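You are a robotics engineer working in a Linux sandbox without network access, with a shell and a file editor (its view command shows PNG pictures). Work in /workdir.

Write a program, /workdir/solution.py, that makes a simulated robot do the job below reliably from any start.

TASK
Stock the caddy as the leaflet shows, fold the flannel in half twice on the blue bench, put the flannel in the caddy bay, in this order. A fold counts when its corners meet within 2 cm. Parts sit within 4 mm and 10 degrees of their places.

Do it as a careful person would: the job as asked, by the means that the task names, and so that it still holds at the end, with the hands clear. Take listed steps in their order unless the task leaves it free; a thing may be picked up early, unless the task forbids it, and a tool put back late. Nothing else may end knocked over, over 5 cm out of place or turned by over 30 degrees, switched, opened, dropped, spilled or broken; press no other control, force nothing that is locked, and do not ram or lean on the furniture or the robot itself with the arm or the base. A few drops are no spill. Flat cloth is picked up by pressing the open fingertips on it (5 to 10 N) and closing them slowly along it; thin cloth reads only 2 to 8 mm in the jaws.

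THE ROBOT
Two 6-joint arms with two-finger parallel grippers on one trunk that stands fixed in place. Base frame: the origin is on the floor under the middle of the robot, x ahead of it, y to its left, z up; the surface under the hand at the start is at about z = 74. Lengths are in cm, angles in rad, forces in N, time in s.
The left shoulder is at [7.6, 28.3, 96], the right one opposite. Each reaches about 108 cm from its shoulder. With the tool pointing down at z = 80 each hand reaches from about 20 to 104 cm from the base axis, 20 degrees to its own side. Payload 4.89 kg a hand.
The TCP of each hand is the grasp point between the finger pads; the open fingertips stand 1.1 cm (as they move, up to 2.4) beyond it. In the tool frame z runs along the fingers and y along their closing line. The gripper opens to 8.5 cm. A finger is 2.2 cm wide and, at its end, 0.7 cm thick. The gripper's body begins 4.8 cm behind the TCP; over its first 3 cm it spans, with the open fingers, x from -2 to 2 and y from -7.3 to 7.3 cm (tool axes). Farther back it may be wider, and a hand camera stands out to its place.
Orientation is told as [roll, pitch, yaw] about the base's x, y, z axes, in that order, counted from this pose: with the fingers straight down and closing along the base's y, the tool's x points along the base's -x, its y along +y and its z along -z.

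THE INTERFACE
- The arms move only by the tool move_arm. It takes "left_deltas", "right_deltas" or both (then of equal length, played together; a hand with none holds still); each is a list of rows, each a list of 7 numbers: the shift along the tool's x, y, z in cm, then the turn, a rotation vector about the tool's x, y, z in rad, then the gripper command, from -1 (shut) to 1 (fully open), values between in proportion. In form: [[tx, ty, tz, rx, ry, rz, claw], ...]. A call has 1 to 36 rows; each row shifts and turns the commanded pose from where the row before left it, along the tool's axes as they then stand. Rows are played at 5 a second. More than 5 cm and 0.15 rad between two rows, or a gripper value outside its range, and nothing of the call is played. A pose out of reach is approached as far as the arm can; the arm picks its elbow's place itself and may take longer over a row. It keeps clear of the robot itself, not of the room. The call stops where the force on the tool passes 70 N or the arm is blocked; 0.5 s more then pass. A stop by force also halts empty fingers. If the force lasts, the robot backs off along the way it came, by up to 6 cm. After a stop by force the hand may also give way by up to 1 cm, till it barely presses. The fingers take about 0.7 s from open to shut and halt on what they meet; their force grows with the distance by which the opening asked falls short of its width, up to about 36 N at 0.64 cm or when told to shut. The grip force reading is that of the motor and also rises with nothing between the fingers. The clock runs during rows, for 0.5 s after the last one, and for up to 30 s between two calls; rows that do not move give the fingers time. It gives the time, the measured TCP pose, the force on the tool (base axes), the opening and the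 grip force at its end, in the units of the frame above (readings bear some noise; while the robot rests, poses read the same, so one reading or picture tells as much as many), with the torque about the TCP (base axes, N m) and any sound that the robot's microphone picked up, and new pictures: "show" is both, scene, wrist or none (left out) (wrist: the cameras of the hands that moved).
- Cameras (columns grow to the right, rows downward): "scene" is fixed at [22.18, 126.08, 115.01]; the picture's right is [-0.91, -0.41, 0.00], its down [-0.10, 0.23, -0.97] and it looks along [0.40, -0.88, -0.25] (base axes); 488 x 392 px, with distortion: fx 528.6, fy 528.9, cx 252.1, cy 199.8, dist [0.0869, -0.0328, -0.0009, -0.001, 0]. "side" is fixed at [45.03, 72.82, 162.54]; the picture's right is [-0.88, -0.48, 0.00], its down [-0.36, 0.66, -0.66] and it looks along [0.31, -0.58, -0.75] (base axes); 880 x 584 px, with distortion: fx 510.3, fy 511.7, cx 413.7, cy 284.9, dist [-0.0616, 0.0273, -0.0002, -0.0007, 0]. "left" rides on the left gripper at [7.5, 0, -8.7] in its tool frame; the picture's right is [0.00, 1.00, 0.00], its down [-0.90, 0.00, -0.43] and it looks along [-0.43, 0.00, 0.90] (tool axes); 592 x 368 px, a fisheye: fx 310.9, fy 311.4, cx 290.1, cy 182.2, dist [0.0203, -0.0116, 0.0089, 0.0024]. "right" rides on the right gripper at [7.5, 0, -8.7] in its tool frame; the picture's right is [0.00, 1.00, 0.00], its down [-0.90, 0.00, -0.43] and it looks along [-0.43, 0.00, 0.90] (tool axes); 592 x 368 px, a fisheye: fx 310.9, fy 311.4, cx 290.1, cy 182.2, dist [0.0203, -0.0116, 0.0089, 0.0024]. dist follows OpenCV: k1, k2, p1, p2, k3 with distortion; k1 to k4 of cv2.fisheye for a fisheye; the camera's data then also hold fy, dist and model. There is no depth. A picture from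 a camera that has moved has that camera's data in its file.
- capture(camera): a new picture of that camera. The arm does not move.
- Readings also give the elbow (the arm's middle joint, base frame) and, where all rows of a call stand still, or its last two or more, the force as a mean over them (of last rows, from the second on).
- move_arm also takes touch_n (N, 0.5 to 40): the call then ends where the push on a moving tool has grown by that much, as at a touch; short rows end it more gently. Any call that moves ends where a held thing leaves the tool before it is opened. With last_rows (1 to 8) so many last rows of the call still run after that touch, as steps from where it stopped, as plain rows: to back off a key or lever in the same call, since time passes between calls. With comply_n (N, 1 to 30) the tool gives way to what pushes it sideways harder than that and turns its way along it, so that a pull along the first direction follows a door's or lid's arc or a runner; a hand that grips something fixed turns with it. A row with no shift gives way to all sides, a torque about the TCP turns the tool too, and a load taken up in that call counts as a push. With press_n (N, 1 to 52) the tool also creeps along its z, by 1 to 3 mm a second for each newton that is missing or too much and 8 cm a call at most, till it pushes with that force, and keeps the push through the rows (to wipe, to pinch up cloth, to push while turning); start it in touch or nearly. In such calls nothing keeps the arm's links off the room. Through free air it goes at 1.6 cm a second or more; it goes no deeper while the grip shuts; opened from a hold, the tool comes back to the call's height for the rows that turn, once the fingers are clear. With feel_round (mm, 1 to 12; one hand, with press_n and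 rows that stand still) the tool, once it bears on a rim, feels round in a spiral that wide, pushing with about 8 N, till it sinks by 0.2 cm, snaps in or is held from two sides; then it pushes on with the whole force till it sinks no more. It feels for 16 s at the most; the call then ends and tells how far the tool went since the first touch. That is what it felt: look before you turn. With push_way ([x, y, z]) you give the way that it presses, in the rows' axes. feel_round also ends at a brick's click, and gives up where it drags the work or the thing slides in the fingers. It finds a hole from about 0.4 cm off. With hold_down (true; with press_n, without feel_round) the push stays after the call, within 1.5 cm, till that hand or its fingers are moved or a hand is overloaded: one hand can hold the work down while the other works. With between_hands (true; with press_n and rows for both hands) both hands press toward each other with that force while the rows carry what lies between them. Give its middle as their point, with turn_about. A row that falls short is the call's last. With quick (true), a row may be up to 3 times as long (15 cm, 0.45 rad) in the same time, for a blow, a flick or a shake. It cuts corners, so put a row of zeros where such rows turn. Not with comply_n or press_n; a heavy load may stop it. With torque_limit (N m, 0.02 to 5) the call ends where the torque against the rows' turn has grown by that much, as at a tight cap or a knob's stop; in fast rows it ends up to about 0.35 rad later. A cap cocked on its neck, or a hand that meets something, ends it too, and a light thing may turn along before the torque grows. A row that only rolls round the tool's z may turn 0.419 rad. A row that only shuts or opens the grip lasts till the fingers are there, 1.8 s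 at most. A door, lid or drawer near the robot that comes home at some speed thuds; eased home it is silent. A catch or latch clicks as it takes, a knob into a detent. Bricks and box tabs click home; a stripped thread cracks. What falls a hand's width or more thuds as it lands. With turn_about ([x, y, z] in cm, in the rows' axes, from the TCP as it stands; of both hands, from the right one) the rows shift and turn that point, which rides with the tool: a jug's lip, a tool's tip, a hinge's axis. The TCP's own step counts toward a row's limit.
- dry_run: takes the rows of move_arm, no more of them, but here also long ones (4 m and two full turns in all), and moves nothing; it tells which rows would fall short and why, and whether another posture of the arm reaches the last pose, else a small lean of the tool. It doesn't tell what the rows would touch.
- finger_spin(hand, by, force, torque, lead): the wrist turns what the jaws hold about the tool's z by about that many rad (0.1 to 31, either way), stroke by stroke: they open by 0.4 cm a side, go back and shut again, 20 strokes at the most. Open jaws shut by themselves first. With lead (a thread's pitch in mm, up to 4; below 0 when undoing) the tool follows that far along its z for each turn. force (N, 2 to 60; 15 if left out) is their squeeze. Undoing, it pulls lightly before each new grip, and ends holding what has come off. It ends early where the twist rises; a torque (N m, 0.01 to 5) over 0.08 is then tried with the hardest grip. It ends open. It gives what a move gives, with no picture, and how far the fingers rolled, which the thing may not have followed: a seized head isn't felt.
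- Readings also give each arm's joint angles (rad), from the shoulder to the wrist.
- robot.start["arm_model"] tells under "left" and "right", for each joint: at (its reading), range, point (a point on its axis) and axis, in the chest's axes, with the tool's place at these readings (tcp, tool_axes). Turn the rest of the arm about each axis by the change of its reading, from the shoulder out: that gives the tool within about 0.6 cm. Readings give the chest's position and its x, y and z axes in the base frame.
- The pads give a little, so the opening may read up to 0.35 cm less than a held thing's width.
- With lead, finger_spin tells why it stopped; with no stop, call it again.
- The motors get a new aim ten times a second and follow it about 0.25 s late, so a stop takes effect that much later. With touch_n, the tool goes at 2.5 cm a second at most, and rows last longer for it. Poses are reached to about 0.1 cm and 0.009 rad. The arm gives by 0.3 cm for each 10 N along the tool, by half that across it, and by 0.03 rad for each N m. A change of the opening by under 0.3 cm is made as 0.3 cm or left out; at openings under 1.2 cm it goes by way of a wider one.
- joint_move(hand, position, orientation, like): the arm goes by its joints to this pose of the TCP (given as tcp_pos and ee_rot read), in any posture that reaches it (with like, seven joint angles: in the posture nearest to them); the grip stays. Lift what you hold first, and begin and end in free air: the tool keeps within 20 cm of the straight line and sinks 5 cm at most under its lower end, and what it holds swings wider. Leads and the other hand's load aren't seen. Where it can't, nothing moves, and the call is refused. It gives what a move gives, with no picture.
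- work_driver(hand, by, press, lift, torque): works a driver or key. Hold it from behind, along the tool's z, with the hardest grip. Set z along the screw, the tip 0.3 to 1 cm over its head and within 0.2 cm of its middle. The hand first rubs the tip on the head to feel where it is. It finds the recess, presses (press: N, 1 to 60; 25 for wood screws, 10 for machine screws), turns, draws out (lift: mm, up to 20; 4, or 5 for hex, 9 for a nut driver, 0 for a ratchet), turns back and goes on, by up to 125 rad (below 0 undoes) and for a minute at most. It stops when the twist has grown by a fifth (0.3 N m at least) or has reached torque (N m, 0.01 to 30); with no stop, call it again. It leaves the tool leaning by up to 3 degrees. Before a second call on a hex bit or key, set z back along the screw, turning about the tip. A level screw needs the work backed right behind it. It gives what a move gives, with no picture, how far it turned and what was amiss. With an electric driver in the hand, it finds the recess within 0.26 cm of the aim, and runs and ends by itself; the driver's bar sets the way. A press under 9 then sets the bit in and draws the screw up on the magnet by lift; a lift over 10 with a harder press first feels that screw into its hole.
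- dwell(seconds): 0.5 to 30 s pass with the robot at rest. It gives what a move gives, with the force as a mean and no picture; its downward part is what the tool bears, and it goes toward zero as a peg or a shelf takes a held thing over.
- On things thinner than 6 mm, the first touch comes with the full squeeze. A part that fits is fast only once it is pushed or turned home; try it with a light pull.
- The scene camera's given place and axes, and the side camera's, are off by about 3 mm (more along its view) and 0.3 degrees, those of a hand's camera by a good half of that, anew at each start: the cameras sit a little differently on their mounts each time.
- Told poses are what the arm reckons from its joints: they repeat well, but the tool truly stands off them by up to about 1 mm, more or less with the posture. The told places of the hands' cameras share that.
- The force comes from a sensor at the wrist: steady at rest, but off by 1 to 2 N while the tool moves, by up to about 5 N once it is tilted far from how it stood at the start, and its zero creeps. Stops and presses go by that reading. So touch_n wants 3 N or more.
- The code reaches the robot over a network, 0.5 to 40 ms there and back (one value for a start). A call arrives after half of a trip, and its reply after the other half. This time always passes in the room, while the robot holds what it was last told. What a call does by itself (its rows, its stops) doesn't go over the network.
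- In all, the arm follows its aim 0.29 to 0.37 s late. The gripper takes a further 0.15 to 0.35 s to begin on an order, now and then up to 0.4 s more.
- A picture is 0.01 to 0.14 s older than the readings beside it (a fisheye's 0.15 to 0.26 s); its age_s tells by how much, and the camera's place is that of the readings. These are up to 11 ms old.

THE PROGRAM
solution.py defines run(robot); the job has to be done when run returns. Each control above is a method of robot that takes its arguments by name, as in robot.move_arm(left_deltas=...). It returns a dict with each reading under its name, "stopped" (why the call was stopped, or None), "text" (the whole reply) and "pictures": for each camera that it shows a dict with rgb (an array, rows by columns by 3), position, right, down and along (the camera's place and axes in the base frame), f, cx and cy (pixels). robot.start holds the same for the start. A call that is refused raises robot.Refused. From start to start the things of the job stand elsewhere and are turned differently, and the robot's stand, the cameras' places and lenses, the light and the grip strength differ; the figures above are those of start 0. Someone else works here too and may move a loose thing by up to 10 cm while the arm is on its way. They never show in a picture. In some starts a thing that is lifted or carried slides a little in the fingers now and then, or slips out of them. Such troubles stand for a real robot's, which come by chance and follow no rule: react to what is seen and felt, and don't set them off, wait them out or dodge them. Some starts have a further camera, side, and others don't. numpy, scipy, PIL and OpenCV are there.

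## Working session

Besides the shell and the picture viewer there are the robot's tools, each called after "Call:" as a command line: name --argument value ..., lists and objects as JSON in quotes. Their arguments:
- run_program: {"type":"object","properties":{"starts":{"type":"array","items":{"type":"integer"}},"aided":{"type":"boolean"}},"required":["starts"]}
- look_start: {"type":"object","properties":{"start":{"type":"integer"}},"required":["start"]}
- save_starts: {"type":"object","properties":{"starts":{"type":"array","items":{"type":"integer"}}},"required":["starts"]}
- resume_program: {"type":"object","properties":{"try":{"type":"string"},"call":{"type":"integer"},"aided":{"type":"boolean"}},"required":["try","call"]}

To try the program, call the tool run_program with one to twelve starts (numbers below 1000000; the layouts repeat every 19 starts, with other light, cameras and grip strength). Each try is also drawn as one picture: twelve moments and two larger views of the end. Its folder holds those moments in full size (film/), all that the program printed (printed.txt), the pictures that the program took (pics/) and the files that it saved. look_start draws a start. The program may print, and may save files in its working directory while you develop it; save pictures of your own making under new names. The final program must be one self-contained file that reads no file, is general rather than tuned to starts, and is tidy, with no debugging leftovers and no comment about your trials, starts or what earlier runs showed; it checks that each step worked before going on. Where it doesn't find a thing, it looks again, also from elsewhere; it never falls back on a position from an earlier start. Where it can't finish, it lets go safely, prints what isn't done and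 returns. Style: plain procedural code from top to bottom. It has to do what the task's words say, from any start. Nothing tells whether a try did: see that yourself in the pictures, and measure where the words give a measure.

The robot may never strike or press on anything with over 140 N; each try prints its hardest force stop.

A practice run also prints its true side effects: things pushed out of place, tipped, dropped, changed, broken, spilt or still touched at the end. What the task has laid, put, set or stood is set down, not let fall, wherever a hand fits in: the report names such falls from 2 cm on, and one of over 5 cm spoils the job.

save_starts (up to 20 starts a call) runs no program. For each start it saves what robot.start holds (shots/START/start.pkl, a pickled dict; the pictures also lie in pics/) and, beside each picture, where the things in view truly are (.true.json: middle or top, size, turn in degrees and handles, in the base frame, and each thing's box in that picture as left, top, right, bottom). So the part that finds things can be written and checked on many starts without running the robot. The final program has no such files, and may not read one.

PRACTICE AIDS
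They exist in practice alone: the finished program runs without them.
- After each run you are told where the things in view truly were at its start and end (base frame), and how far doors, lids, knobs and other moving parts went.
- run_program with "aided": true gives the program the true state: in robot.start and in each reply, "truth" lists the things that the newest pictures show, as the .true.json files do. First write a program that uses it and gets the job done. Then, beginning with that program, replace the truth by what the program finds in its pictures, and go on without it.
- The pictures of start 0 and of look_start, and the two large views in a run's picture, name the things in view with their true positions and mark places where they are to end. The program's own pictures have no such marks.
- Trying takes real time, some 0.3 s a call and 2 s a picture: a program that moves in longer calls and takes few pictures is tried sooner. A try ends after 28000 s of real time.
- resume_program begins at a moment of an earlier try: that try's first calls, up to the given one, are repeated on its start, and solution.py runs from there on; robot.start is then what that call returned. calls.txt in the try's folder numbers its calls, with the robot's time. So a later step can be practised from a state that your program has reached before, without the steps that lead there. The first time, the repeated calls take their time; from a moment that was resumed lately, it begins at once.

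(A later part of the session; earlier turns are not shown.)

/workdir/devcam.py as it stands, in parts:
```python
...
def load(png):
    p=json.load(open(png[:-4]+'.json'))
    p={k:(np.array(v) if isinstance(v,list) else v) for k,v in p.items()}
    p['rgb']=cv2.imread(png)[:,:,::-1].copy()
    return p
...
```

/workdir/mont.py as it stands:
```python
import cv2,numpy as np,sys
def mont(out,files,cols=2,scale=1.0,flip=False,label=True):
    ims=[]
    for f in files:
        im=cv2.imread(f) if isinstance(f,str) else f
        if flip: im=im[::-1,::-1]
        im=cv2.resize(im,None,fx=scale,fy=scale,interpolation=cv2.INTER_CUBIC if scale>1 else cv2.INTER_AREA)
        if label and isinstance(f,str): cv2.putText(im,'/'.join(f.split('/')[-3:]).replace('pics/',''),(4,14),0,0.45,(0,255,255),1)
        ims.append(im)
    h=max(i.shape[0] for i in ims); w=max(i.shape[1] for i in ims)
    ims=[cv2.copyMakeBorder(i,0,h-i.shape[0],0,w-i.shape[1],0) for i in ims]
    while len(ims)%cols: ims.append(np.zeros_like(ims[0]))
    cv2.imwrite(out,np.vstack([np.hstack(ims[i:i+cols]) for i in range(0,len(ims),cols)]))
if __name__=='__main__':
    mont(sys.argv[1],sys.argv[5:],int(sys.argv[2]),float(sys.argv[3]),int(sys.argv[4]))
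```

```bash
cd /workdir && cat src/g_fold.py; cat dev/e23.py dev/flib.py; cat build.py
```

```text
# ---------------------------------------------------------------- folding the flannel

def fit_box(points):
    """The rectangle that the outline follows: its middle, the way of its sides that lie nearest to y, its sizes across and along that."""
    (x, y), _, degrees = cv2.minAreaRect(points.astype(np.float32))
    along = heading(math.pi / 2 + wrap(math.radians(degrees), math.pi / 2))
    frame = np.array([-across(along), along])
    local = (points - [x, y]) @ frame.T
    half = np.abs(local).max(0)
    sides = np.array([[np.median(local[(sign * local[:, axis] > half[axis] / 2) & (np.abs(local[:, 1 - axis]) < 0.7 * half[1 - axis]), axis])
                       for sign in (-1, 1)] for axis in (0, 1)])
    return np.array([x, y]) + sides.mean(1) @ frame, along, sides[:, 1] - sides[:, 0]


def check_fold(size):
    """Looks whether the flannel lies as a neat rectangle of this size, and gives that."""
    points, _ = overview()
    middle, along, sizes = fit_box(points)
    corners = middle + box_points(*[(-side / 2, side / 2) for side in sizes], (0,))[:, :2] @ np.array([-across(along), along])
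    gaps = [np.linalg.norm(points - corner, axis=1).min() for corner in corners]
    log("BOX", middle, along, sizes, np.array(gaps))  #DEV
    if (np.abs(sizes - size).max() > 1.8 or max(gaps) > 2.5) and not state.get("lenient"):
        raise Trouble("the fold is not neat")
    return middle, along, sizes


def fold(spots, length, width, nip, press, slants):
    """Lifts the flannel at two spots of a middle line, so that its halves hang together, and lays it down like that."""
    options = []
    for pair in (spots, spots[::-1]):
        turn = wrap(math.pi / 2 - bearing(pair[0] - pair[1]))
        if abs(turn) < 1.9:
            options.append(pinch_poses({hand: (xy, across(pair[0] - pair[1])) for hand, xy in zip(HANDS, pair)},
                                       {hand: -turn - SIDE[hand] * math.pi / 2 for hand in HANDS}))
    log("fold options", [(round(c, 2), p and [np.r_[yaw_and_lean(q[1])] for q in p.values()]) for c, p in options])  #DEV
    take(min(options, key=lambda option: option[0])[1], nip, press)
    look("left"); look("right"); ft("pinched", True)  #DEV
    span, hang = span_held() - 0.2, length / 2 - nip / 2 + 0.5
    way, end = plan_lay([-heading(slant) for slant in slants], hang, width, span)
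    lay_down(side_by_side(end, span, way), lift_pair(hang, way), way, hang)
    return check_fold((length / 2, width))


def second_fold(middle, along, sizes):
    way = -across(along)
    return fold([middle - (sizes[0] / 2 - 2.6) * way, middle + (sizes[0] / 2 - 1.8) * way], sizes[1], sizes[0], 6.0, 4.5, (0.0,))


def put_in_bay(middle, along, sizes):
    """Takes the folded flannel by its last fold, which holds all its layers, and lays it in the middle of the bay."""
    park("left")
    way = -across(along)
    spot = middle - (sizes[0] / 2 - 1.3) * way
    _, poses = pinch_poses({"right": (spot, way)}, {"right": math.pi / 2})
    yaw, lean = yaw_and_lean(poses["right"][1])
    take({"right": standing(spot, 0.0, yaw, lean + 0.08 * way)}, 4.2)
    look("right"); ft("pinched")  #DEV
    length, turned = sizes[0] - 1.0, state["caddy"][2]
    bay, onward = from_caddy(state["caddy"], BAY_MIDDLE)[:2], across(heading(turned))
    carry({"right": [(spot + 3.0 * way, 5.0, yaw, 0.0), (spot + 7.0 * way, length + 7.0, yaw, 0.0)]}, step=1.5)
    ft("lifted", True)  #DEV
    carry({"right": [(bay - onward * (length / 2 + 4.0), length + 7.0, turned, -0.3 * onward)]})
    lay_down({"right": bay + onward * (length / 2 - 0.5)}, {"right": turned}, onward, length, floor=0.7, spare=3.0, tilts=(0.3, 0.45))
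    view_from_above("right", bay, 22.0)
    ft("END")  #DEV
def lower_corner(hand, expected, inward):
    found = [corner for corner in find_corners(*flannel_outline([look(hand)]))
             if np.linalg.norm(corner["apex"] - expected) < 6.0 and corner["inward"] @ inward > 0.85]
    log("target", hand, expected, [(c["apex"], round(c["score"], 1), round(c["blunt"], 1), round(c["angle"], 2), c["lengths"]) for c in found])
    return found[0] if found else None

def rel(tag, hands):
    c = ft(tag, True)
    for h in hands: log("REL", tag, h, tip_of(h), opening(h), (c - tip_of(h)).round(1).tolist())
    return c
def run(robot):
    restore(robot, "014_start0/s0309.pkl"); state["lenient"] = True
    c0, c1 = np.array([60.8, -2.1]), np.array([63.5, -31.4]); al = unit(c0 - c1); w = -across(al)
    ins = {"left": 4.5, "right": 3.2}; S = 2.8
    spots = {"left": c0 - 4.5 * al + w, "right": c1 + 3.2 * al + w}
    try:
        take({h: standing(spots[h], 0, bearing(w) - SIDE[h] * 1.571, 0.03 * w) for h in HANDS}, 3.6, 7.0)
        look("left"); look("right"); rel("pinched", HANDS)
        span = span_held(); near = np.array([70.0, -14.0]); state["flannel"] = near + [8, 0]
        yaws = {h: -SIDE[h] * 1.571 for h in HANDS}
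        def W(*pts): return {h: [(near + [run, SIDE[h] * span / 2], ht, yaws[h], 0.0) for run, ht in pts] for h in HANDS}
        carry({h: [(spots[h] + 2 * w, 6.0, yaw_of(h), 0.0)] for h in HANDS}, step=2.0)
        carry(W((2, 22), (-6.0, 33.0)), step=3.0, rest=4); rel("hang", HANDS)
        carry(W((10.0, 18.0), (23.0, 8.0)), step=2.0); rel("laid", HANDS)
        carry(W((20.0, 9.5), (15.0, 11.0), (9.5, 8.0)), step=1.5, rest=2); rel("half", HANDS)
        cs = {h: lower_corner(h, near + [0, SIDE[h] * 14.7], unit([1.0, -SIDE[h]])) for h in HANDS}
        a = {h: cs[h]["apex"] for h in HANDS}; al = unit(a["left"] - a["right"]); w = -across(al); mid = (a["left"] + a["right"]) / 2
        ends = {h: mid + SIDE[h] * (14.7 - ins[h]) * al + S * w for h in HANDS}
        yaws = {h: bearing(w) - SIDE[h] * 1.571 for h in HANDS}
        carry({h: [(ends[h] + 2.5 * w, 5.0, yaws[h], 0.0), (ends[h] - 0.5 * w, 2.2, yaws[h], 0.0), (ends[h], 0.7, yaws[h], 0.0)] for h in HANDS}, step=1.2)
        look("left"); look("right"); rel("down", HANDS)
        release(*HANDS)
        box = check_fold((16.5, 29.4)); state["box"] = box; keep("fold1")
    except Trouble as t:
        log("END", t); ft("trouble", True); look("right")
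def lower_corner(hand, expected, inward):
    found = [corner for corner in find_corners(*flannel_outline([look(hand)]))
             if np.linalg.norm(corner["apex"] - expected) < 6.0 and corner["inward"] @ inward > 0.85]
    log("target", hand, expected, [(c["apex"], round(c["score"], 1), round(c["blunt"], 1), round(c["angle"], 2), c["lengths"]) for c in found])
    return found[0] if found else None

def rel(tag, hands):
    c = ft(tag, True)
    for h in hands: log("REL", tag, h, tip_of(h), opening(h), (c - tip_of(h)).round(1).tolist())
    return c
import sys,glob
def build(extra=None,final=False):
    t=''.join(open(f).read() for f in sorted(glob.glob('/workdir/src/*.py')))
    if extra: t+='\n\n'+open(extra).read()
    if final: t=''.join(l for l in t.splitlines(True) if '#DEV' not in l)
    return t
if __name__=='__main__':
    a=sys.argv[1] if len(sys.argv)>1 else None
    t=build(None if a in(None,'final') else a,a=='final'); compile(t,'solution.py','exec'); open('/workdir/solution.py','w').write(t)
```

```bash
cd /workdir && cat src/b_caddy.py src/c_parts.py
```

```text
# ---------------------------------------------------------------- finding the caddy

# The caddy's own frame: x from the pockets toward the bay, origin in its middle.
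CADDY_SIZE = np.array([30.5, 22.5])
DECK = 2.3
BAY_MIDDLE = np.array([3.8, 0.0])
POCKETS = {"jar": ((-11.52, 7.77), (4.6,)), "brush": ((-9.71, -1.1), (2.84, 9.3)),
           "eraser": ((-13.51, -1.1), (2.25, 5.03)),
           "white dauber": ((-13.41, -8.57), (1.72,)), "red dauber": ((-9.61, -8.57), (1.72,))}


def from_caddy(caddy, points):
    """Base-frame places of points on the deck; caddy is (x, y, yaw, deck height)."""
    points = np.asarray(points, float)
    xy = caddy[:2] + points[..., :1] * heading(caddy[2]) + points[..., 1:2] * across(heading(caddy[2]))
    return np.concatenate([xy, np.full(xy.shape[:-1] + (1,), caddy[3])], -1)


def caddy_clouds():
    """Convex point sets that cover the caddy and what stands in its pockets."""
    boxes = (box_points((-15.3, 15.3), (-11.3, 11.3), (-DECK, 0.7)), box_points((-14.7, -8.3), (-9.8, 10.0), (0.0, 3.9)))
    return [from_caddy(state["caddy"], box[:, :2]) + box[:, 2:] * UP for box in boxes]


def rim_points(names):
    """Points on the pockets' rims, with the direction from the pocket onto the deck."""
    points, normals = [], []
    for name in names:
        middle, size = POCKETS[name]
        if len(size) == 1:
            for angle in np.linspace(0, 2 * math.pi, int(12 + 8 * size[0]), endpoint=False):
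                normals.append(heading(angle))
                points.append(middle + heading(angle) * size[0] / 2)
            continue
        for normal in np.array([[1, 0], [-1, 0], [0, 1], [0, -1]]):
            half = abs(across(normal) @ size) / 2 - 0.3
            for offset in np.linspace(-half, half, int(4 + 4 * half)):
                normals.append(normal)
                points.append(middle + normal * size / 2 + across(normal) * offset)
    return np.array(points), np.array(normals, float)


def rim_sightings(view, caddy, names, span):
    """Where the picture steps from dark pocket to light deck, within `span` of each rim point."""
    points, normals = rim_points(names)
    offsets = np.arange(-span - 0.1, span + 0.11, 0.02)
    pixels = project(view, from_caddy(caddy, points[:, None] + normals[:, None] * offsets[:, None]))
    profile = sample(view["colour"][..., 0], pixels)
    slope = ndimage.gaussian_filter1d(profile, 2.5, axis=1, order=1, mode="nearest")[:, 5:-5] / 0.02
    best = slope.argmax(1)
    rows = np.arange(len(best))
    warmth = sample(view["red"] - view["blue"], pixels[rows, np.minimum(best + 17, len(offsets) - 1)])
    visible = sample(view["seen"], pixels).min(1) > 0.5
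    good = visible & (slope[rows, best] > 0.8) & (best > 0) & (best < slope.shape[1] - 1) & (abs(warmth - 1.0) < 0.45)
    return points[good], normals[good], pixels[rows, best + 5][good]


def fit_caddy(views, caddy, names, calibrate=False, spans=(0.7, 0.35, 0.25)):
    """Fits the caddy to its pockets' rims, and with `calibrate` the right camera's mount and the deck height too.

    Gives the caddy, the mount and how many rim points a picture agrees on.
    """
    mount = state["mount"]["right"]

    def unpack(values):
        return (values[:4], values[4:]) if calibrate else (np.r_[values, caddy[3]], mount)

    def misfit(values):
        pose, trial = unpack(values)
        turn = np.array([heading(pose[2]), across(heading(pose[2]))]).T
        errors = [(((on_level(mounted(view, trial), pixels, pose[3])[:, :2] - pose[:2]) @ turn - points) * normals).sum(1)
                  for view, (points, normals, pixels) in zip(views, sightings)]
        prior = np.r_[trial[:3] / 0.2, trial[3:] / 0.003, (pose[3] - BENCH_Z - DECK) / 0.05] * 0.12
        return np.concatenate(errors + [prior])

    agreeing = 0
    for span in spans:
        sightings = [rim_sightings(mounted(view, mount), caddy, names, span) for view in views]
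        start = np.r_[caddy, mount] if calibrate else caddy[:3]
        fit = least_squares(misfit, start, loss="cauchy", f_scale=span / 4, x_scale="jac")
        caddy, mount = unpack(fit.x)
        agreeing = (np.abs(fit.fun[:-7]) < 0.08).sum() / len(views)
    return caddy, mount, agreeing


def spot_caddy(views):
    """Rough pose of the caddy from its outline and its pockets, or None."""
    evidence = 0
    for view in views:
        wood = (abs(view["red"] - 0.53) < 0.13) & (abs(view["blue"] + 0.55) < 0.17)
        evidence = evidence + to_map(view, (2.0 * wood - 1) * view["seen"], BENCH_Z + DECK)
    evidence = np.pad(np.clip(evidence, -1, 1).astype(np.float32), 88)[::2, ::2]
    grid = 2 * CELL * np.stack(np.mgrid[-44:45, -44:45], -1)
    best = (0.45, None)
    for yaw in np.radians(np.arange(-180, 180, 3)):
        local = grid @ np.array([heading(yaw), across(heading(yaw))]).T
        beyond = (np.abs(local) - CADDY_SIZE / 2).max(-1)
        template = np.where(beyond < 0, 1.0, np.where(beyond < 2, -1.0, 0.0))
        for middle, size in POCKETS.values():
            gap = np.abs(local - middle)
            template[np.hypot(*gap.T).T < size[0] / 2 if len(size) == 1 else (gap < np.array(size) / 2).all(-1)] = -3.0
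        score = cv2.matchTemplate(evidence, template.astype(np.float32), cv2.TM_CCORR) / np.abs(template).sum()
        if score.max() > best[0]:
            cell = np.array(np.unravel_index(score.argmax(), score.shape))
            best = (score.max(), np.r_[MAP_ORIGIN + 2 * CELL * cell, yaw, BENCH_Z + DECK])
    return best[1]


# ---------------------------------------------------------------- finding the parts

def rings(*levels):
    return np.array([[*radius * heading(angle), z] for radius, z in levels
                     for angle in np.linspace(0, 2 * math.pi, 24, endpoint=False)])


def slab(length, width, low, high, bevel=0.0):
    sizes = np.array([length, width, high - low]) / 2
    cuts = [sizes - bevel * (1 - axis) for axis in np.eye(3)]
    return np.vstack([box_points(*[(-half, half) for half in cut]) for cut in cuts]) + UP * (low + high) / 2


# Ranges of log red/green, log blue/green and log brightness, relative to the bench.
COLOURS = {"gold": ((0.2, 0.56), (-3.0, -0.75), (-1.2, 2.0)), "label": ((0.12, 0.6), (-0.48, -0.15), (-2.5, 0.7)),
           "wood": ((0.24, 0.46), (-0.6, -0.33), (-1.6, 0.5)), "bristle": ((0.13, 0.4), (-0.39, -0.15), (-3.0, -0.3)),
           "rubber": ((0.17, 0.33), (-0.6, -0.39), (-0.9, 1.2)), "white": ((0.11, 0.27), (-0.35, -0.17), (-0.2, 1.3)),
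           "red": ((0.62, 2.0), (-0.56, -0.05), (-1.8, 0.3)), "flannel": ((0.56, 1.3), (-2.5, -0.68), (-3.0, 1.0))}
HANDLE = ("wood", rings((0.75, -2.95), (0.75, 1.45)))
HEAD = rings((1.2, 1.45), (1.2, 2.45), (0.7, 2.95))
UPRIGHT = np.eye(3)
UPSIDE_DOWN = spin([math.pi, 0, 0])
ON_SIDE = spin([math.pi / 2, 0, 0])
ON_END = spin([0, math.pi / 2, 0])
LYING = spin([0, math.pi / 2 - 0.1, 0])

# Convex pieces about the middle of the upright part, the telling colour first, and the ways that it can rest.
PARTS = {
    "jar": ([("gold", rings((2.2, 1.2), (2.2, 2.3))), ("label", rings((2.15, -2.3), (2.15, 1.2)))],
            [UPRIGHT, ON_END, UPSIDE_DOWN]),
    "brush": ([("bristle", slab(8.2, 2.3, -0.2, 1.9, 0.1)), ("wood", slab(9.0, 2.6, -1.9, -0.2, 0.25))],
              [UPRIGHT, ON_SIDE, UPSIDE_DOWN, ON_END]),
    "eraser": ([("rubber", slab(4.8, 2.0, -1.7, 1.7, 0.05))], [UPRIGHT, ON_SIDE, ON_END]),
    "white dauber": ([("white", HEAD), HANDLE], [UPRIGHT, LYING, UPSIDE_DOWN]),
    "red dauber": ([("red", HEAD), HANDLE], [UPRIGHT, LYING, UPSIDE_DOWN])}
ROUND = ("jar", "white dauber", "red dauber")


def coloured(view, name):
    ranges = zip((view["red"], view["blue"], view["light"]), COLOURS[name])
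    return np.all([(low < value) & (value < high) for value, (low, high) in ranges], 0) & view["seen"]


def clouds_of(name, middle, axes):
    return [middle + points @ axes.T for _, points in PARTS[name][0]]


def half_height(name, axes):
    """From the part's middle down to its lowest point."""
    return -np.vstack(clouds_of(name, 0, axes))[:, 2].min()


def evidence_for(view, name):
    """Images of what is not bench, of the part's telling colour, and of where each of the two can be trusted."""
    if name not in view:
        warm = view["colour"][..., 0] - view["colour"][..., 2]
        solid = np.clip(warm / np.maximum(cv2.dilate(warm, disc(3)), 0.3 * np.exp(view["light"]) + 0.05), 0, 1)
        solid[view["red"] - view["blue"] > 0.6] = np.maximum(solid, 0.6)[view["red"] - view["blue"] > 0.6]
        own = [coloured(view, colour) for colour, _ in PARTS[name][0]]
        foreign = ((solid > 0.6) & ~np.any(own, 0)).astype(np.uint8)
        foreign = cv2.dilate(cv2.morphologyEx(foreign, cv2.MORPH_OPEN, disc(2)), disc(2)) > 0
        view[name] = (solid, cv2.GaussianBlur(own[0].astype(np.float32), (0, 0), 1), view["seen"] & ~foreign, view["seen"])
    return view[name]


def coverage(view, cloud, pixels, softness):
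    corners = cv2.convexHull(project(view, cloud).astype(np.float32))[:, 0]
    sides = np.roll(corners, -1, 0) - corners
    normals = sides[:, ::-1] * [1, -1] / (np.linalg.norm(sides, axis=1, keepdims=True) + 1e-6)
    beyond = (pixels @ normals.T - (corners * normals).sum(1)).max(1)
    return 0.5 - 0.5 * np.tanh(beyond / softness)


def fit_part(view, name, pose_of, values, prior=None, rounds=2, steps=8):
    """Tunes the values behind pose_of(values) = (middle, axes) to the picture. Gives them and the match, up to 1."""
    solid, telling, trusted, seen = evidence_for(view, name)

    def drawn(trial):
        clouds = clouds_of(name, *pose_of(trial))
        covers = [coverage(view, cloud, pixels, 0.9 + 0.4 * stride) for cloud in clouds]
        nearest = np.argmin([np.linalg.norm(cloud.mean(0) - view["position"]) for cloud in clouds])
        return np.max(covers, 0), covers[0] * (1 - covers[nearest]) if nearest else covers[0]

    def misfit(trial):
        whole, key = drawn(trial)
        errors = np.r_[(whole - solid[cells]) * trusted[cells], 0.4 * (key - telling[cells]) * seen[cells]]
        return errors if prior is None else np.r_[errors, prior(trial)]

    values = np.array(values, float)
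    for _ in range(rounds):
        near = hull_mask(view, clouds_of(name, *pose_of(values)), 10)
        stride = 1 + int(math.sqrt(near.sum() / 2500))
        cells = tuple(stride * index for index in np.nonzero(near[::stride, ::stride]))
        pixels = np.stack(cells[::-1], 1).astype(np.float32)
        if len(pixels) < 50:
            return values, 0.0
        for _ in range(steps):
            errors = misfit(values)
            slopes = np.array([(misfit(values + nudge) - errors) / 0.01 for nudge in 0.01 * np.eye(len(values))])
            change = np.linalg.solve(slopes @ slopes.T + np.eye(len(values)), -slopes @ errors)
            values += np.clip(change, -0.5, 0.5)
            if np.abs(change).max() < 0.005:
                break
    whole, key = drawn(values)
    rim = ndimage.binary_dilation(hull_mask(view, clouds_of(name, *pose_of(values))), iterations=6)[cells] * seen[cells]
    shape = np.abs(whole - solid[cells]) * trusted[cells] + whole * ~trusted[cells]
    wrong = (shape * rim).sum() / (whole.sum() + 1) + 0.5 * (np.abs(key - telling[cells]) * rim).sum() / (key.sum() + 0.2 * whole.sum() + 1)
    return values, 1 - wrong - 0.5 * (whole * ~seen[cells]).sum() / (whole.sum() + 1)


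def fit_resting(view, name, rest, xy, yaw, **options):
    height = BENCH_Z + half_height(name, rest)

    def pose_of(values):
        return at_height(values, height), spin(values[2] / 3 * UP) @ rest

    values, match = fit_part(view, name, pose_of, [*xy, 3 * yaw], prior=lambda trial: [trial[2] - 3 * yaw], **options)
    middle, axes = pose_of(values)
    return {"name": name, "middle": middle, "axes": axes, "rest": rest, "yaw": values[2] / 3, "match": match}


def spot_part(view, name, allowed):
    """The best match of the part resting on the bench within the map `allowed`, or None."""
    pieces, rests = PARTS[name]
    labels, count = ndimage.label(cv2.morphologyEx(coloured(view, pieces[0][0]).astype(np.uint8), cv2.MORPH_OPEN, disc(1)))
    guesses = []
    for label in range(1, count + 1):
        pixels = np.argwhere(labels == label)[:, ::-1]
        points = on_level(view, pixels, BENCH_Z + 3)
        area = len(pixels) * (np.linalg.norm(points.mean(0) - view["position"]) / view["focal"][0]) ** 2
        if not 1.2 < area < 50 or map_value(allowed, points.mean(0)[None])[0] < 0.5:
            continue
        for rest in rests:
            key = rest @ pieces[0][1].mean(0)
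            seat = on_level(view, pixels.mean(0), BENCH_Z + half_height(name, rest) + key[2])
            turns = 1 if name in ROUND and abs(rest[2, 2]) > 0.9 else 6 if name == "eraser" or abs(rest[2, 2]) > 0.9 else 12
            for yaw in np.arange(turns) * math.pi / 6:
                guesses.append(fit_resting(view, name, rest, (seat - spin(yaw * UP) @ key)[:2], yaw, rounds=1, steps=0))
    guesses.sort(key=lambda part: -part["match"])
    short = [part for rest in rests for part in [guess for guess in guesses if guess["rest"] is rest][:3]]
    fits = [fit_resting(view, name, part["rest"], part["middle"][:2], part["yaw"]) for part in short]
    best = max(fits, key=lambda part: part["match"] + 0.04 * (part["rest"] is UPRIGHT), default=None)
    return best if best and best["match"] > 0.0 else None
```

```bash
cd /workdir && cat src/d_stock.py dev/m1.py; cat show.py lg.sh off.py
```

```text
# ---------------------------------------------------------------- looking round

def survey():
    """Pictures of the whole bench from both hands. Keeps the maps of its top and of its bare part."""
    views = []
    for x, y, z in ((56.0, 27.0, 126.0), (72.0, 21.0, 120.0)):
        travel({hand: route(hand, *camera_pose([x, y * SIDE[hand], z]), BENCH_Z + 16, OPEN) for hand in HANDS}, step=4.8, rest=1)
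        views += [look(hand) for hand in HANDS]
    state["bare"] = bare_bench(views)
    state["top"] = filled_hull(largest(state["bare"]))
    if state["top"].sum() * CELL ** 2 < 2000:
        raise Trouble("the blue bench is not in sight")
    return views


def view_from_above(hand, xy, distance, yaw=None):
    """A picture with the fingers pointing at this place on the bench from that far."""
    away = outward(hand, xy)
    for lean in (0.0, 0.15, 0.3, 0.45, 0.6, 0.75):
        axes = tool_axes(bearing(away) if yaw is None else yaw, lean * away)
        position = at_height(xy, BENCH_Z) - distance * axes[:, 2]
        if spare_reach(hand, position, axes) > 1:
            travel({hand: route(hand, position, axes, min(position[2], BENCH_Z + 16), OPEN)}, step=4.8, rest=1)
            return look(hand)
    raise Trouble("a place on the bench is out of reach")


def nearer_hand(xy):
    """The right hand where it reaches well, since it serves the caddy; else the hand that is nearer."""
    spare = {hand: spare_reach(hand, at_height(xy, BENCH_Z + 14), tool_axes()) for hand in HANDS}
    return "right" if spare["right"] > min(2.0, spare["left"]) else "left"


def measure_caddy(views):
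    """Finds the caddy, and calibrates the right camera on its pockets by turning the hand above them."""
    caddy = spot_caddy(views)
    if caddy is None:
        raise Trouble("the caddy is not in sight")
    park("left")
    close = []
    for turn, lean, height in ((-1.3, 0.0, 9.0), (0.0, 0.0, 19.0), (0.0, 0.0, 9.0), (1.55, 0.0, 9.0)):
        yaw = wrap(caddy[2] + turn, 2 * math.pi)
        position = from_caddy(caddy, (-11.5, 0.0)) + at_height(2.5 * heading(yaw), height)
        if spare_reach("right", position, tool_axes(yaw)) > 0:
            travel({"right": route("right", position, tool_axes(yaw), position[2], OPEN)}, step=4.8, rest=3)
            close.append(look("right"))
    caddy = fit_caddy(close, caddy, POCKETS, spans=(1.0, 0.6))[0]
    caddy, mount, agreeing = fit_caddy(close, caddy, POCKETS, calibrate=True)
    log("caddy", caddy, mount * [1, 1, 1, 57, 57, 57], agreeing, state["T"].get("caddy bay"))  #DEV
    if agreeing < 60:
        raise Trouble("the caddy's pockets are not clear in the pictures")
    state["caddy"], state["mount"]["right"] = caddy, mount


def caddy_map(margin):
    local = (MAP_XY - state["caddy"][:2]) @ np.array([heading(state["caddy"][2]), across(heading(state["caddy"][2]))]).T
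    return (np.abs(local) < CADDY_SIZE / 2 + margin).all(-1)


def spot_parts(views, names):
    """Notes where the pictures show these parts on the bench."""
    allowed = cv2.dilate(state["top"].astype(np.uint8), disc(8)) > 0
    for name in names:
        found = [part for part in (spot_part(view, name, allowed & ~caddy_map(0.0)) for view in views) if part]
        state["spotted"][name] = [part["middle"][:2] for part in sorted(found, key=lambda part: -part["match"])]
        log("spotted", name, [(p["middle"], round(p["match"], 2)) for p in found])  #DEV


def find_part(name):
    """Looks closely at the part where it was last seen, else seeks it anew. Gives the hand, the part and the picture."""
    allowed = (cv2.dilate(state["top"].astype(np.uint8), disc(8)) > 0) & ~caddy_map(0.0)
    for _ in range(3):
        while state["spotted"][name]:
            xy = state["spotted"][name].pop(0)
            hand = nearer_hand(xy)
            park(OTHER[hand])
            view = view_from_above(hand, xy, 16.0)
            part = spot_part(view, name, allowed)
            log("close", name, part and (part["middle"], round(part["match"], 2), part["rest"][2]))  #DEV
            if part and part["match"] > 0.4:
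                state["spotted"][name] = [part["middle"][:2]]
                if np.linalg.norm(part["middle"][:2] - xy) < 3:
                    return hand, part, view
        spot_parts(survey(), [name])
    raise Trouble(f"the {name} is not in sight")


# ---------------------------------------------------------------- handling the parts

# How far below the top the fingertips take an upright part, and the widths that the jaws meet along its x and y.
GRIPS = {"jar": (2.0, 4.4, 4.4), "brush": (1.1, None, 2.3), "eraser": (1.2, 4.8, 2.0),
         "white dauber": (2.0, 2.4, 2.4), "red dauber": (2.0, 2.4, 2.4)}
CARRY = 8.0


def clearance(view, part, points):
    """The least room round these points, from what the picture shows besides the part and the bench."""
    key = ("room", part["name"])
    if key not in view:
        pixels = np.stack(np.mgrid[:view["rgb"].shape[0], :view["rgb"].shape[1]][::-1], -1)
        beyond = map_value(depth_inside(state["top"]), on_level(view, pixels, BENCH_Z)) < 0.7
        free = view["bench"] | beyond | ~view["seen"] | hull_mask(view, clouds_of(part["name"], part["middle"], part["axes"]), 5)
        free = cv2.morphologyEx(free.astype(np.uint8), cv2.MORPH_CLOSE, disc(2)) > 0
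        view[key] = ndimage.distance_transform_edt(free) - ndimage.distance_transform_edt(~free)
    room = sample(view[key], project(view, points), 50.0)
    return (room * np.linalg.norm(points - view["position"], axis=1) / view["focal"][0]).min()


def upright_grips(part):
    """Ways to take an upright part from above, as (yaw of the tool, width, fit for the caddy)."""
    _, lengthwise, crosswise = GRIPS[part["name"]]
    if part["name"] in ROUND:
        return [(yaw, crosswise, True) for yaw in np.radians(np.arange(-120, 121, 15))]
    grips = [(wrap(part["yaw"] + turn), crosswise, lengthwise is None) for turn in (0, math.pi)]
    return grips + [(wrap(part["yaw"] + turn), lengthwise, True) for turn in (-math.pi / 2, math.pi / 2) if lengthwise]


def grip_pose(part, axes, width, depth):
    top = part["middle"] + UP * half_height(part["name"], part["axes"])
    return top - UP * depth - axes[:, 2] * tip_length(width)


def choose_grip(hand, part, view):
    """The grip with the most room for the fingers, as (yaw, lean, width, spare opening, fit for the caddy)."""
    best = (-math.inf, None)
    for yaw, width, final in upright_grips(part):
        along = heading(yaw) * np.sign(heading(yaw) @ outward(hand, part["middle"]))
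        for lean, spare in ((lean, spare) for lean in (0.0, 0.15, 0.3, 0.45) for spare in (2.0, 1.2)):
            axes = tool_axes(yaw, lean * along)
            position = grip_pose(part, axes, width, GRIPS[part["name"]][0])
            if min(spare_reach(hand, position + UP * rise, axes) for rise in (0, CARRY)) < 0.3:
                continue
            half = (width + spare) / 2
            fingers = box_points((-1.1, 0, 1.1), (-half - 0.9, -half, half, half + 0.9), (2.3, 1.0))
            room = min(clearance(view, part, position + fingers @ axes.T), 0.5)
            handy = final and hand == "right" and lean == 0
            score = 3 * room + 1.2 * handy + 0.2 * spare - 3 * lean - 0.15 * abs(yaw - 0.2) + 0.5 * (final and not handy) * (width < 3)
            if score > best[0]:
                best = (score, (yaw, lean * along, width, spare, handy))
    log("grip", best)  #DEV
    if best[1] is None:
        raise Trouble(f"the {part['name']} is out of reach")
    return best[1]


def pick_part(hand, part, grip):
    """Takes the part and lifts it. Gives how it sits in the hand."""
    name, (yaw, lean, width, spare, _) = part["name"], grip
    depth = GRIPS[name][0]
    axes = tool_axes(yaw, lean)
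    above = grip_pose(part, axes, width, depth) + UP * (depth + 3.5)
    travel({hand: route(hand, above, axes, BENCH_Z + 12, OPEN)}, rest=2)
    seen = fit_resting(look(hand), name, part["rest"], part["middle"][:2], part["yaw"], rounds=3)
    log("pregrasp", name, seen["middle"], round(seen["yaw"], 3), round(seen["match"], 2), "first", part["middle"], round(part["yaw"], 3))  #DEV
    if seen["match"] < 0.35 or np.linalg.norm(seen["middle"] - part["middle"]) > 1.0:
        raise Trouble(f"the {name} is not where it was")
    if name not in ROUND:
        axes = tool_axes(yaw + seen["yaw"] - part["yaw"], lean)
    position = grip_pose(seen, axes, width, depth)
    move(hand, position + UP * (depth + 1.0), axes, width + spare, rest=1)
    if not move(hand, position, axes, step=0.5, touch_n=6.0):
        move(hand, above)
        raise Trouble(f"the fingers met something beside the {name}")
    settle(hand, position, axes)
    position, axes = state["pose"][hand]
    play({hand: [(position, axes, opened) for opened in (width + spare / 2, width + 0.1, width - 0.4, 0.0, 0.0)]})
    offset = axes.T @ (seen["middle"] - position) * [1, 0, 1]
    tilt = math.atan2(-axes[2, 0], -axes[2, 2])
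    held = {"name": name, "width": opening(hand), "middle": offset, "lean": tilt,
            "turn": round(wrap(seen["yaw"] - yaw) / (math.pi / 2)) * math.pi / 2}
    if abs(opening(hand) - width + 0.1) > 0.5:
        move(hand, width=width + spare)
        move(hand, above)
        raise Trouble(f"the grip on the {name} failed")
    look(hand)  #DEV
    move(hand, position + UP * CARRY, step=2.5, rest=1)
    log("held", held)  #DEV
    look(hand)  #DEV
    return held


def carrying_pose(held, foot, yaw):
    """The tool's pose that stands the held part upright on the point `foot`."""
    axes = spin(yaw * UP) @ spin([0, held["lean"], 0]) @ DOWN
    return foot + UP * half_height(held["name"], UPRIGHT) - axes @ held["middle"], axes


def check_held(hand, held):
    if abs(opening(hand) - held["width"]) > 0.5:
        raise Trouble(f"the {held['name']} slipped out of the fingers")


def let_go(hand, held, spare):
    position, axes = state["pose"][hand]
    play({hand: [(position, axes, held["width"] + share * spare) for share in (0.5, 1.0, 1.0)]})
    move(hand, position + UP * 3.5, step=1.2)


def free_spot():
    """A bare place on the bench that both hands reach."""
    room = np.minimum(depth_inside(state["bare"] & state["top"] & ~caddy_map(1.0)), 10.0)
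    far = np.max([np.linalg.norm(MAP_XY - shoulder(hand)[:2], axis=-1) for hand in HANDS], 0)
    score = room - 0.05 * far - 5 * np.maximum(far - 87, 0)
    return MAP_XY[np.unravel_index(score.argmax(), score.shape)]


def set_down(hand, held, xy):
    """Stands the held part on the bench, turned as the caddy wants it."""
    yaw = wrap(state["caddy"][2] + math.pi / 2 - held["turn"] - yaw_and_lean(axes_of(hand))[0], math.pi) + yaw_and_lean(axes_of(hand))[0]
    yaw = 0.0 if held["name"] in ROUND else wrap(yaw, math.pi) if abs(yaw) > 2.0 else yaw
    position, axes = carrying_pose(held, at_height(xy, BENCH_Z), yaw)
    state["spotted"][held["name"]] = [xy]
    travel({hand: [(position + UP * CARRY, axes), (position + UP * 1.2,)]}, step=3.0, rest=1)
    check_held(hand, held)
    look(hand)  #DEV
    move(hand, position - UP * 0.5, axes, step=0.25, touch_n=3.0)
    log("set down at", place_of(hand) - position)  #DEV
    let_go(hand, held, 2.0)


def insert(held, empty):
    """Sets the held part into its pocket."""
    name, caddy = held["name"], state["caddy"]
    turn = 0.0 if name in ROUND else wrap(math.pi / 2 - held["turn"] - 0.1, math.pi) + 0.1
    if abs(turn) > 1 and yaw_and_lean(axes_of("right"))[0] < caddy[2]:
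        turn = -abs(turn)
    position, axes = carrying_pose(held, from_caddy(caddy, POCKETS[name][0]), caddy[2] + turn)
    watch = position + at_height(4.5 * heading(caddy[2] + turn), 5.5)
    travel({"right": [(at_height(watch, max(watch[2], place_of("right")[2])), axes), (watch,)]}, step=3.0, rest=3)
    check_held("right", held)
    view = look("right")
    view["seen"] &= ~hull_mask(view, clouds_of(name, place_of("right") + axes @ held["middle"], spin((caddy[2] + turn + held["turn"]) * UP)), 12)
    caddy, _, agreeing = fit_caddy([view], caddy, empty)
    log("caddy again", caddy - state["caddy"], agreeing)  #DEV
    if agreeing < 15:
        raise Trouble("the caddy is not where it was")
    position, axes = carrying_pose(held, from_caddy(caddy, POCKETS[name][0]), caddy[2] + turn)
    travel({"right": [(position + UP * 5.5, axes), (position + UP * 0.6,)]}, step=2.0, rest=1)
    look("right")  #DEV
    offsets = [np.zeros(2)] + [radius * heading(angle) for radius, count in ((0.16, 6), (0.32, 12))
                               for angle in np.linspace(0, 2 * math.pi, count, endpoint=False)]
    for offset in offsets:
        aim = position + at_height(offset, 0.0)
        move("right", aim + UP * 0.4, axes, step=0.5)
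        settle("right", aim + UP * 0.4, axes)
        move("right", aim - UP * 2.4, axes, step=0.2, touch_n=4.0)
        sunk = position[2] - place_of("right")[2]
        log("insert", name, offset, "sunk", round(sunk, 2))  #DEV
        check_held("right", held)
        if sunk > 1.0:
            let_go("right", held, 0.9)
            look("right")  #DEV
            return
    raise Trouble(f"the {name} does not go into its pocket")


def stock(name, empty):
    for _ in range(6):
        try:
            hand, part, view = find_part(name)
            grip = choose_grip(hand, part, view)
            held = pick_part(hand, part, grip)
            if not grip[-1]:
                set_down(hand, held, free_spot())
                continue
            insert(held, empty)
            return
        except Trouble as trouble:
            log("TROUBLE", trouble)  #DEV
            print(trouble)
            look(hand); state["robot"].capture(camera="scene")  #DEV
            move(hand, at_height(place_of(hand), BENCH_Z + 16))
    raise Trouble(f"the {name} is not in the caddy")


def stock_caddy():
    views = survey()
    measure_caddy(views)
    state["spotted"] = {}
    spot_parts(views, PARTS)
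    names = list(PARTS)
    for index, name in enumerate(names):
        stock(name, names[index:])


def run(robot):
    begin(robot)
    try:
        stock_caddy()
    except Trouble as t:
        print('END', t)
    view_from_above('right', from_caddy(state['caddy'], (-9, 0))[:2], 18, 0.0)
    park('right')
import cv2,glob,sys,os
from mont import mont
d=sys.argv[1] if len(sys.argv)>1 and sys.argv[1]!='-' else sorted(glob.glob('runs/*'))[-1]
fs=sorted(glob.glob(d+'/pics/*.png'))
sel=sys.argv[2] if len(sys.argv)>2 else ':'
fs=eval('fs[%s]'%sel) if ':' in sel else [fs[int(i)] for i in sel.split(',')]
def im(f):
    i=cv2.imread(f)
    i=cv2.resize(i[110:420,150:650],(592,368)) if 'side' in f else cv2.resize(i[60:300,60:446],(592,368)) if 'scene' in f else i
    i=cv2.convertScaleAbs(i,alpha=1.25); cv2.putText(i,os.path.basename(f)[:-4],(4,16),0,0.55,(0,255,255),1); return i
mont('v/a.png',[im(f) for f in fs],int(sys.argv[3]) if len(sys.argv)>3 else 3,float(sys.argv[4]) if len(sys.argv)>4 else 0.75)
#!/bin/bash
# compact log: lg.sh rundir [regex]
sed 's/stopped in row \([0-9]*\).*/STOP\1/; s/err \[[^]]*\] [0-9.]* //; s/  */ /g; s/np.float64//g; s/array//g' $1/log.txt | grep -v " look " | grep -E "${2:-.}" | cut -c1-${3:-230}
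import sys,glob,json,pickle; sys.path.insert(0,'/workdir')
import build as _b
exec(compile(_b.build(),'/workdir/all.py','exec')); open('/workdir/all.py','w').write(_b.build())
from devcam import load
from truth import truth
from mont import mont
state.update(mount={h:np.zeros(6) for h in HANDS},pose={})
CAMAX=np.array([[0,1,0],[-0.9024,0,-0.4309],[-0.4309,0,0.9024]]).T
def vpng(f,width=8.5):
    p=load(f); h='left' if 'left' in f.split('/')[-1] else 'right'
    A=np.array([p['right'],p['down'],p['along']]).T@CAMAX.T
    return make_view(p,h,(p['position']-A@CAMERA_AT,A),width)
def vpkl(f):
    p,h,pose,w,m,T=pickle.load(open(f,'rb')); state['mount'][h]=m
    v=make_view(p,h,pose,w); v['hand']=h; v['T']={t['name']:t for t in T or []}; v['width']=w
    import re
    st=int(re.search(r'start(\d+)',f).group(1))%19; t=truth(st); b=(t if isinstance(t,dict) else {x['name']:x for x in t})['caddy bay']['top']; state['caddy']=np.array([b[0]-3.8,b[1],0,76.3])
    return v
def bgr(v,g=1.3): return cv2.convertScaleAbs(np.ascontiguousarray(v['rgb'][:,:,::-1]),alpha=g)
def outline(im,m,c):
    cv2.drawContours(im,cv2.findContours(m.astype(np.uint8),cv2.RETR_LIST,cv2.CHAIN_APPROX_NONE)[0],-1,c,1)
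```

```bash
cd /workdir && wc -l src_old2/*; sed -n '/^def draw_out/,$p' src_old2/f_spread.py; sed -n '/^def find_flannel/,$p' src_old2/g_fold.py; ls runs
```

```text
  350 src_old2/a_core.py
  108 src_old2/b_caddy.py
  145 src_old2/c_parts.py
  285 src_old2/d_stock.py
  143 src_old2/e_flannel.py
  275 src_old2/f_spread.py
  202 src_old2/g_fold.py
 1508 total
def draw_out(hand):
    """Lifts the flannel until it hangs free and lays it down drawn out long, across the bench. Gives the way it trails."""
    way = heading(1.35 * SIDE[hand])
    footprint = strip(way, (-38, -24, 0), (4, 9, 3))
    end = best_place(footprint, footprint, [(hand, np.zeros(2)), (hand, -22 * way), (OTHER[hand], -32 * way)])
    state["flannel"] = end - 17 * way
    yaw = yaw_toward(hand, -way)
    carry({hand: [(tip_of(hand), 18.0, yaw_of(hand)), (end - 18 * way, 42.0, yaw), (end - 41 * way, 42.0, yaw)]}, step=3.5, rest=2)
    ft("hang", True)  #DEV
    carry({hand: [(end - 22 * way, 21.0, yaw), (end - 4 * way, 4.0, yaw), (end, 1.0, yaw)]})
    return -way


def span_held():
    return np.linalg.norm(tip_of("left") - tip_of("right"))


def pair_way(points, span, yaws):
    """Ways for two hands that hold the flannel `span` apart, from (xy of their middle, height)."""
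    return {hand: [(xy + [0.0, SIDE[hand] * span / 2], height, yaws[hand]) for xy, height in points] for hand in HANDS}


def lift_pair():
    """Lifts the flannel with both hands, side by side, and pulls it taut between them. Gives the span and the hands' yaws."""
    turn = math.pi / 2 - bearing(tip_of("left") - tip_of("right"))
    yaws = {hand: np.clip(yaw_of(hand) + turn, -2.4, 2.4) for hand in HANDS}
    span = span_held() - 1.0
    over = state["lane"] + 12 * AHEAD
    middle = (tip_of("left") + tip_of("right"))[:2] / 2
    ways = pair_way([((middle + over) / 2, 26.0), (over, HANG + 1)], span, yaws)
    carry({hand: [(tip_of(hand)[:2] + 0.1 * (middle - tip_of(hand)[:2]), 7.0, yaw_of(hand))] + ways[hand] for hand in HANDS}, step=3.0)
    travel({hand: [tip_pose(hand, *way[0])] for hand, way in pair_way([(over, HANG + 1)], 44.0, yaws).items()}, step=0.25, touch_n=3.0)
    log("SPAN", span + 1.0, "->", span_held(), "w", [opening(h) for h in HANDS], yaws)  #DEV
    return span_held() - 1.0, yaws


def lay_out(span, yaws, way, sheet):
    """Drags the hanging flannel onto the bench along `way`, as a whole sheet or as a triangle."""
    depth = 28.0 if sheet else 25.0
    footprint = strip(way, (-depth, -depth / 4, 3.0), (15.0, 15.0, 15.0) if sheet else (9.0, span / 2 + 5, span / 2 + 3))
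    reached = [(hand, np.array([0.0, SIDE[hand] * span / 2]) - run * way) for hand in HANDS for run in (0.0, depth - 2)]
    end = best_place(footprint, footprint - 4.0 * way, reached)
    state["flannel"] = end - depth / 2 * way
    carry(pair_way([(end - (depth + 6) * way, HANG)], span, yaws), step=3.0, rest=3)
    ft("hang", True)  #DEV
    carry(pair_way([(end - 19 * way, 16.5), (end - 3 * way, 3.5), (end + 0.5 * way, 2.0), (end, 0.9)], span, yaws), step=2.0)


def free_edges(points, real):
    """Spots on the outline that keep off its corners, so that no corner gets creased."""
    tips = np.array([corner["tip"] for corner in find_corners(points, real)] + [[0.0, 0.0]])
    return [edge_spot(points, index) for index in range(0, len(points), 10)
            if real[np.arange(index - 10, index + 10) % len(real)].all() and np.linalg.norm(tips - points[index], axis=1).min() > 4.0]


def within_reach(hand, spot):
    clear = min(map_value(state[name], spot["tip"][None])[0] for name in ("room", "inside")) > 1.5
    return clear and SIDE[hand] * spot["tip"][1] > -28 and pinch_axes(hand, spot) is not None


def beside(corner):
    """A place on the straighter of a corner's two edges, well clear of its tip."""
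    return corner["apex"] + 7.0 * corner["arms"][np.argmax(corner["lengths"])]


def nearest_spot(hand, points, real, aim):
    spots = sorted(free_edges(points, real), key=lambda spot: np.linalg.norm(spot["tip"] - aim))
    return next((spot for spot in spots if within_reach(hand, spot)), None)


def spread(points, real):
    """Takes the flannel near two opposite corners and lays it down with one fold, so that corners stand out."""
    corners = find_corners(points, real)
    aim = beside(corners[0]) if corners else points[points[:, 0].argmin()]
    hand = "left" if aim[1] > -5 else "right"
    spot = nearest_spot(hand, points, real, aim) or nearest_spot(hand := OTHER[hand], points, real, aim)
    for tries_left in (2, 1, 0):
        if spot is None:
            raise Trouble("no edge of the flannel is in reach")
        park(OTHER[hand])
        take({hand: spot}, {hand: 0.0}, 3.0, 1.5)
        way, held, hand = draw_out(hand), tip_of(hand)[:2], OTHER[hand]
        travel({hand: [(*watching_pose(hand, held + 30 * way, 32.0), OPEN)]}, step=4.8, rest=2)
        points, real = flannel_outline([look(hand)])
        farthest = points[((points - held) @ way).argmax()]
        corners = [corner for corner in find_corners(points, real) if np.linalg.norm(corner["tip"] - farthest) < 3.0]
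        spot = nearest_spot(hand, points, real, beside(corners[0]) if corners else farthest - 5.0 * way)
        length = np.linalg.norm(farthest - held)
        log("KITE", length, farthest, [(c["tip"], round(c["score"], 1), c["lengths"]) for c in corners], spot and spot["tip"]); ft("kite")  #DEV
        if spot is not None and length > (31 if tries_left else 26):
            break
        release(OTHER[hand])
    else:
        raise Trouble("the flannel does not draw out")
    take({hand: spot}, {hand: 0.0}, 3.0, 1.5)
    lay_out(*lift_pair(), AHEAD, sheet=False)
    release(*HANDS)


def lower_flannel():
    """After a mishap: lays down what the hands still hold and takes them up."""
    holding = [hand for hand in HANDS if holds(hand)]
    empty = [hand for hand in HANDS if hand not in holding]
    if empty:
        travel({hand: [(None, None, 3.0)] for hand in empty if state["asked"][hand] < 3.0} or {empty[0]: [()]}, rest=2)
        travel({hand: [(*tip_pose(hand, tip_of(hand), max(tip_of(hand)[2] - BENCH_Z, 12.0), yaw_of(hand)), OPEN)] for hand in empty}, step=2.0)
        park(*empty)
    if holding and tip_of(holding[0])[2] > BENCH_Z + 4:
        state["flannel"] = state["lane"] + 12 * AHEAD
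        apart = min(span_held(), 26.0) / 2 * (len(holding) - 1)
        travel({hand: [tip_pose(hand, state["lane"] + [run, apart * SIDE[hand]], height, yaw_of(hand))
                       for run, height in ((6.0, HANG), (20.0, 3.0))] for hand in holding}, step=2.5)
    if holding:
        release(*holding)


def find_flannel():
    views = survey()
    note_room(views)
    points, _ = flannel_outline(views)
    state["flannel"] = points.mean(0)
    state["lane"] = best_place(strip(AHEAD, (0.0, 16.0), (15.0, 15.0)), strip(AHEAD, (-4.0, 20.0), (15.0, 15.0)),
                               [(hand, np.array([20.0, SIDE[hand] * 13])) for hand in HANDS])


def fold_and_stow():
    find_flannel()
    for _ in range(3):
        try:
            box = first_fold()
            state["box"] = box; keep("fold 1")  #DEV
            box = second_fold(*box)
            state["box"] = box; keep("fold 2")  #DEV
            put_in_bay(*box)
            return
        except Trouble as trouble:
            log("TROUBLE", trouble)  #DEV
            if state.get("once"): ft("trouble", True); look("left"); look("right"); raise  #DEV
            lower_flannel()
    raise Trouble("the flannel is not folded and in the bay")


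002_start0
003_start0
003_start1
003_start10
003_start11
003_start2
003_start3
003_start4
003_start5
003_start6
003_start7
003_start8
003_start9
004_start5
005_start0
005_start1
005_start5
005_start7
006_start0
007_start0
008_start0
009_start0
010_start0
011_start0
011_start1
011_start10
011_start12
011_start2
011_start3
011_start4
011_start5
012_start0
013_start0
014_start0
015_start0
016_start0
017_start0
018_start0
019_start0
020_start0
021_start0
022_start0
023_start0
024_start0
025_start0
```

```bash
cd /workdir && python3 - <<'E'
import cv2,json,glob,numpy as np
from mont import mont
ims=[]
for s in range(19):
    f=glob.glob(f'shots/{s}/pics/*side.png') or glob.glob(f'shots/{s}/pics/*scene.png')
    f=f[0]; T=json.load(open(f[:-4]+'.true.json'))
    T=T if isinstance(T,list) else T.get('things',T)
    t=[x for x in T if x['name']=='flannel']
    if not t: continue
    t=t[0]
    if s==0: print(t)
    b=t['box']; im=cv2.imread(f); cx,cy=(b[0]+b[2])//2,(b[1]+b[3])//2; r=int(max(b[2]-b[0],b[3]-b[1])*0.65)
    c=im[max(int(cy-r),0):int(cy+r),max(int(cx-r),0):int(cx+r)]; c=cv2.resize(c,(240,240),interpolation=cv2.INTER_CUBIC); cv2.putText(c,str(s),(4,16),0,0.55,(0,255,255),1); ims.append(c)
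    print(s,t.get('lies_open'),t.get('top_z'),end=' | ')
mont('v/a.png',ims,7,0.8)
E
```

```text
{'name': 'flannel', 'centre': [91.1, 15.1, 75.8], 'corners': [[95.9, 4.3, 76.1], [97.4, 22.6, 74.4], [80.1, 21.1, 74.1], [84.2, 7.2, 74.1]], 'top_z': 79.9, 'own_corners': [[97.4, 22.6, 74.4], [95.0, 13.3, 74.1], [95.9, 4.3, 76.1], [80.1, 21.1, 74.1]], 'lies_open': 0.28, 'box': [313, 258, 405, 341]}
0 0.28 79.9 | 1 0.26 80.6 | 2 0.28 80.2 | 3 0.26 80.6 | 4 0.31 79.8 | 5 0.26 79.9 | 6 0.26 80.3 | 7 0.26 80.5 | 8 0.28 80.0 | 9 0.23 80.5 | 10 0.26 80.6 | 11 0.23 80.8 | 12 0.28 80.5 | 13 0.26 80.2 | 14 0.25 79.8 | 15 0.26 80.6 | 16 0.22 80.4 | 17 0.26 79.8 | 18 0.3 79.9 | 
```

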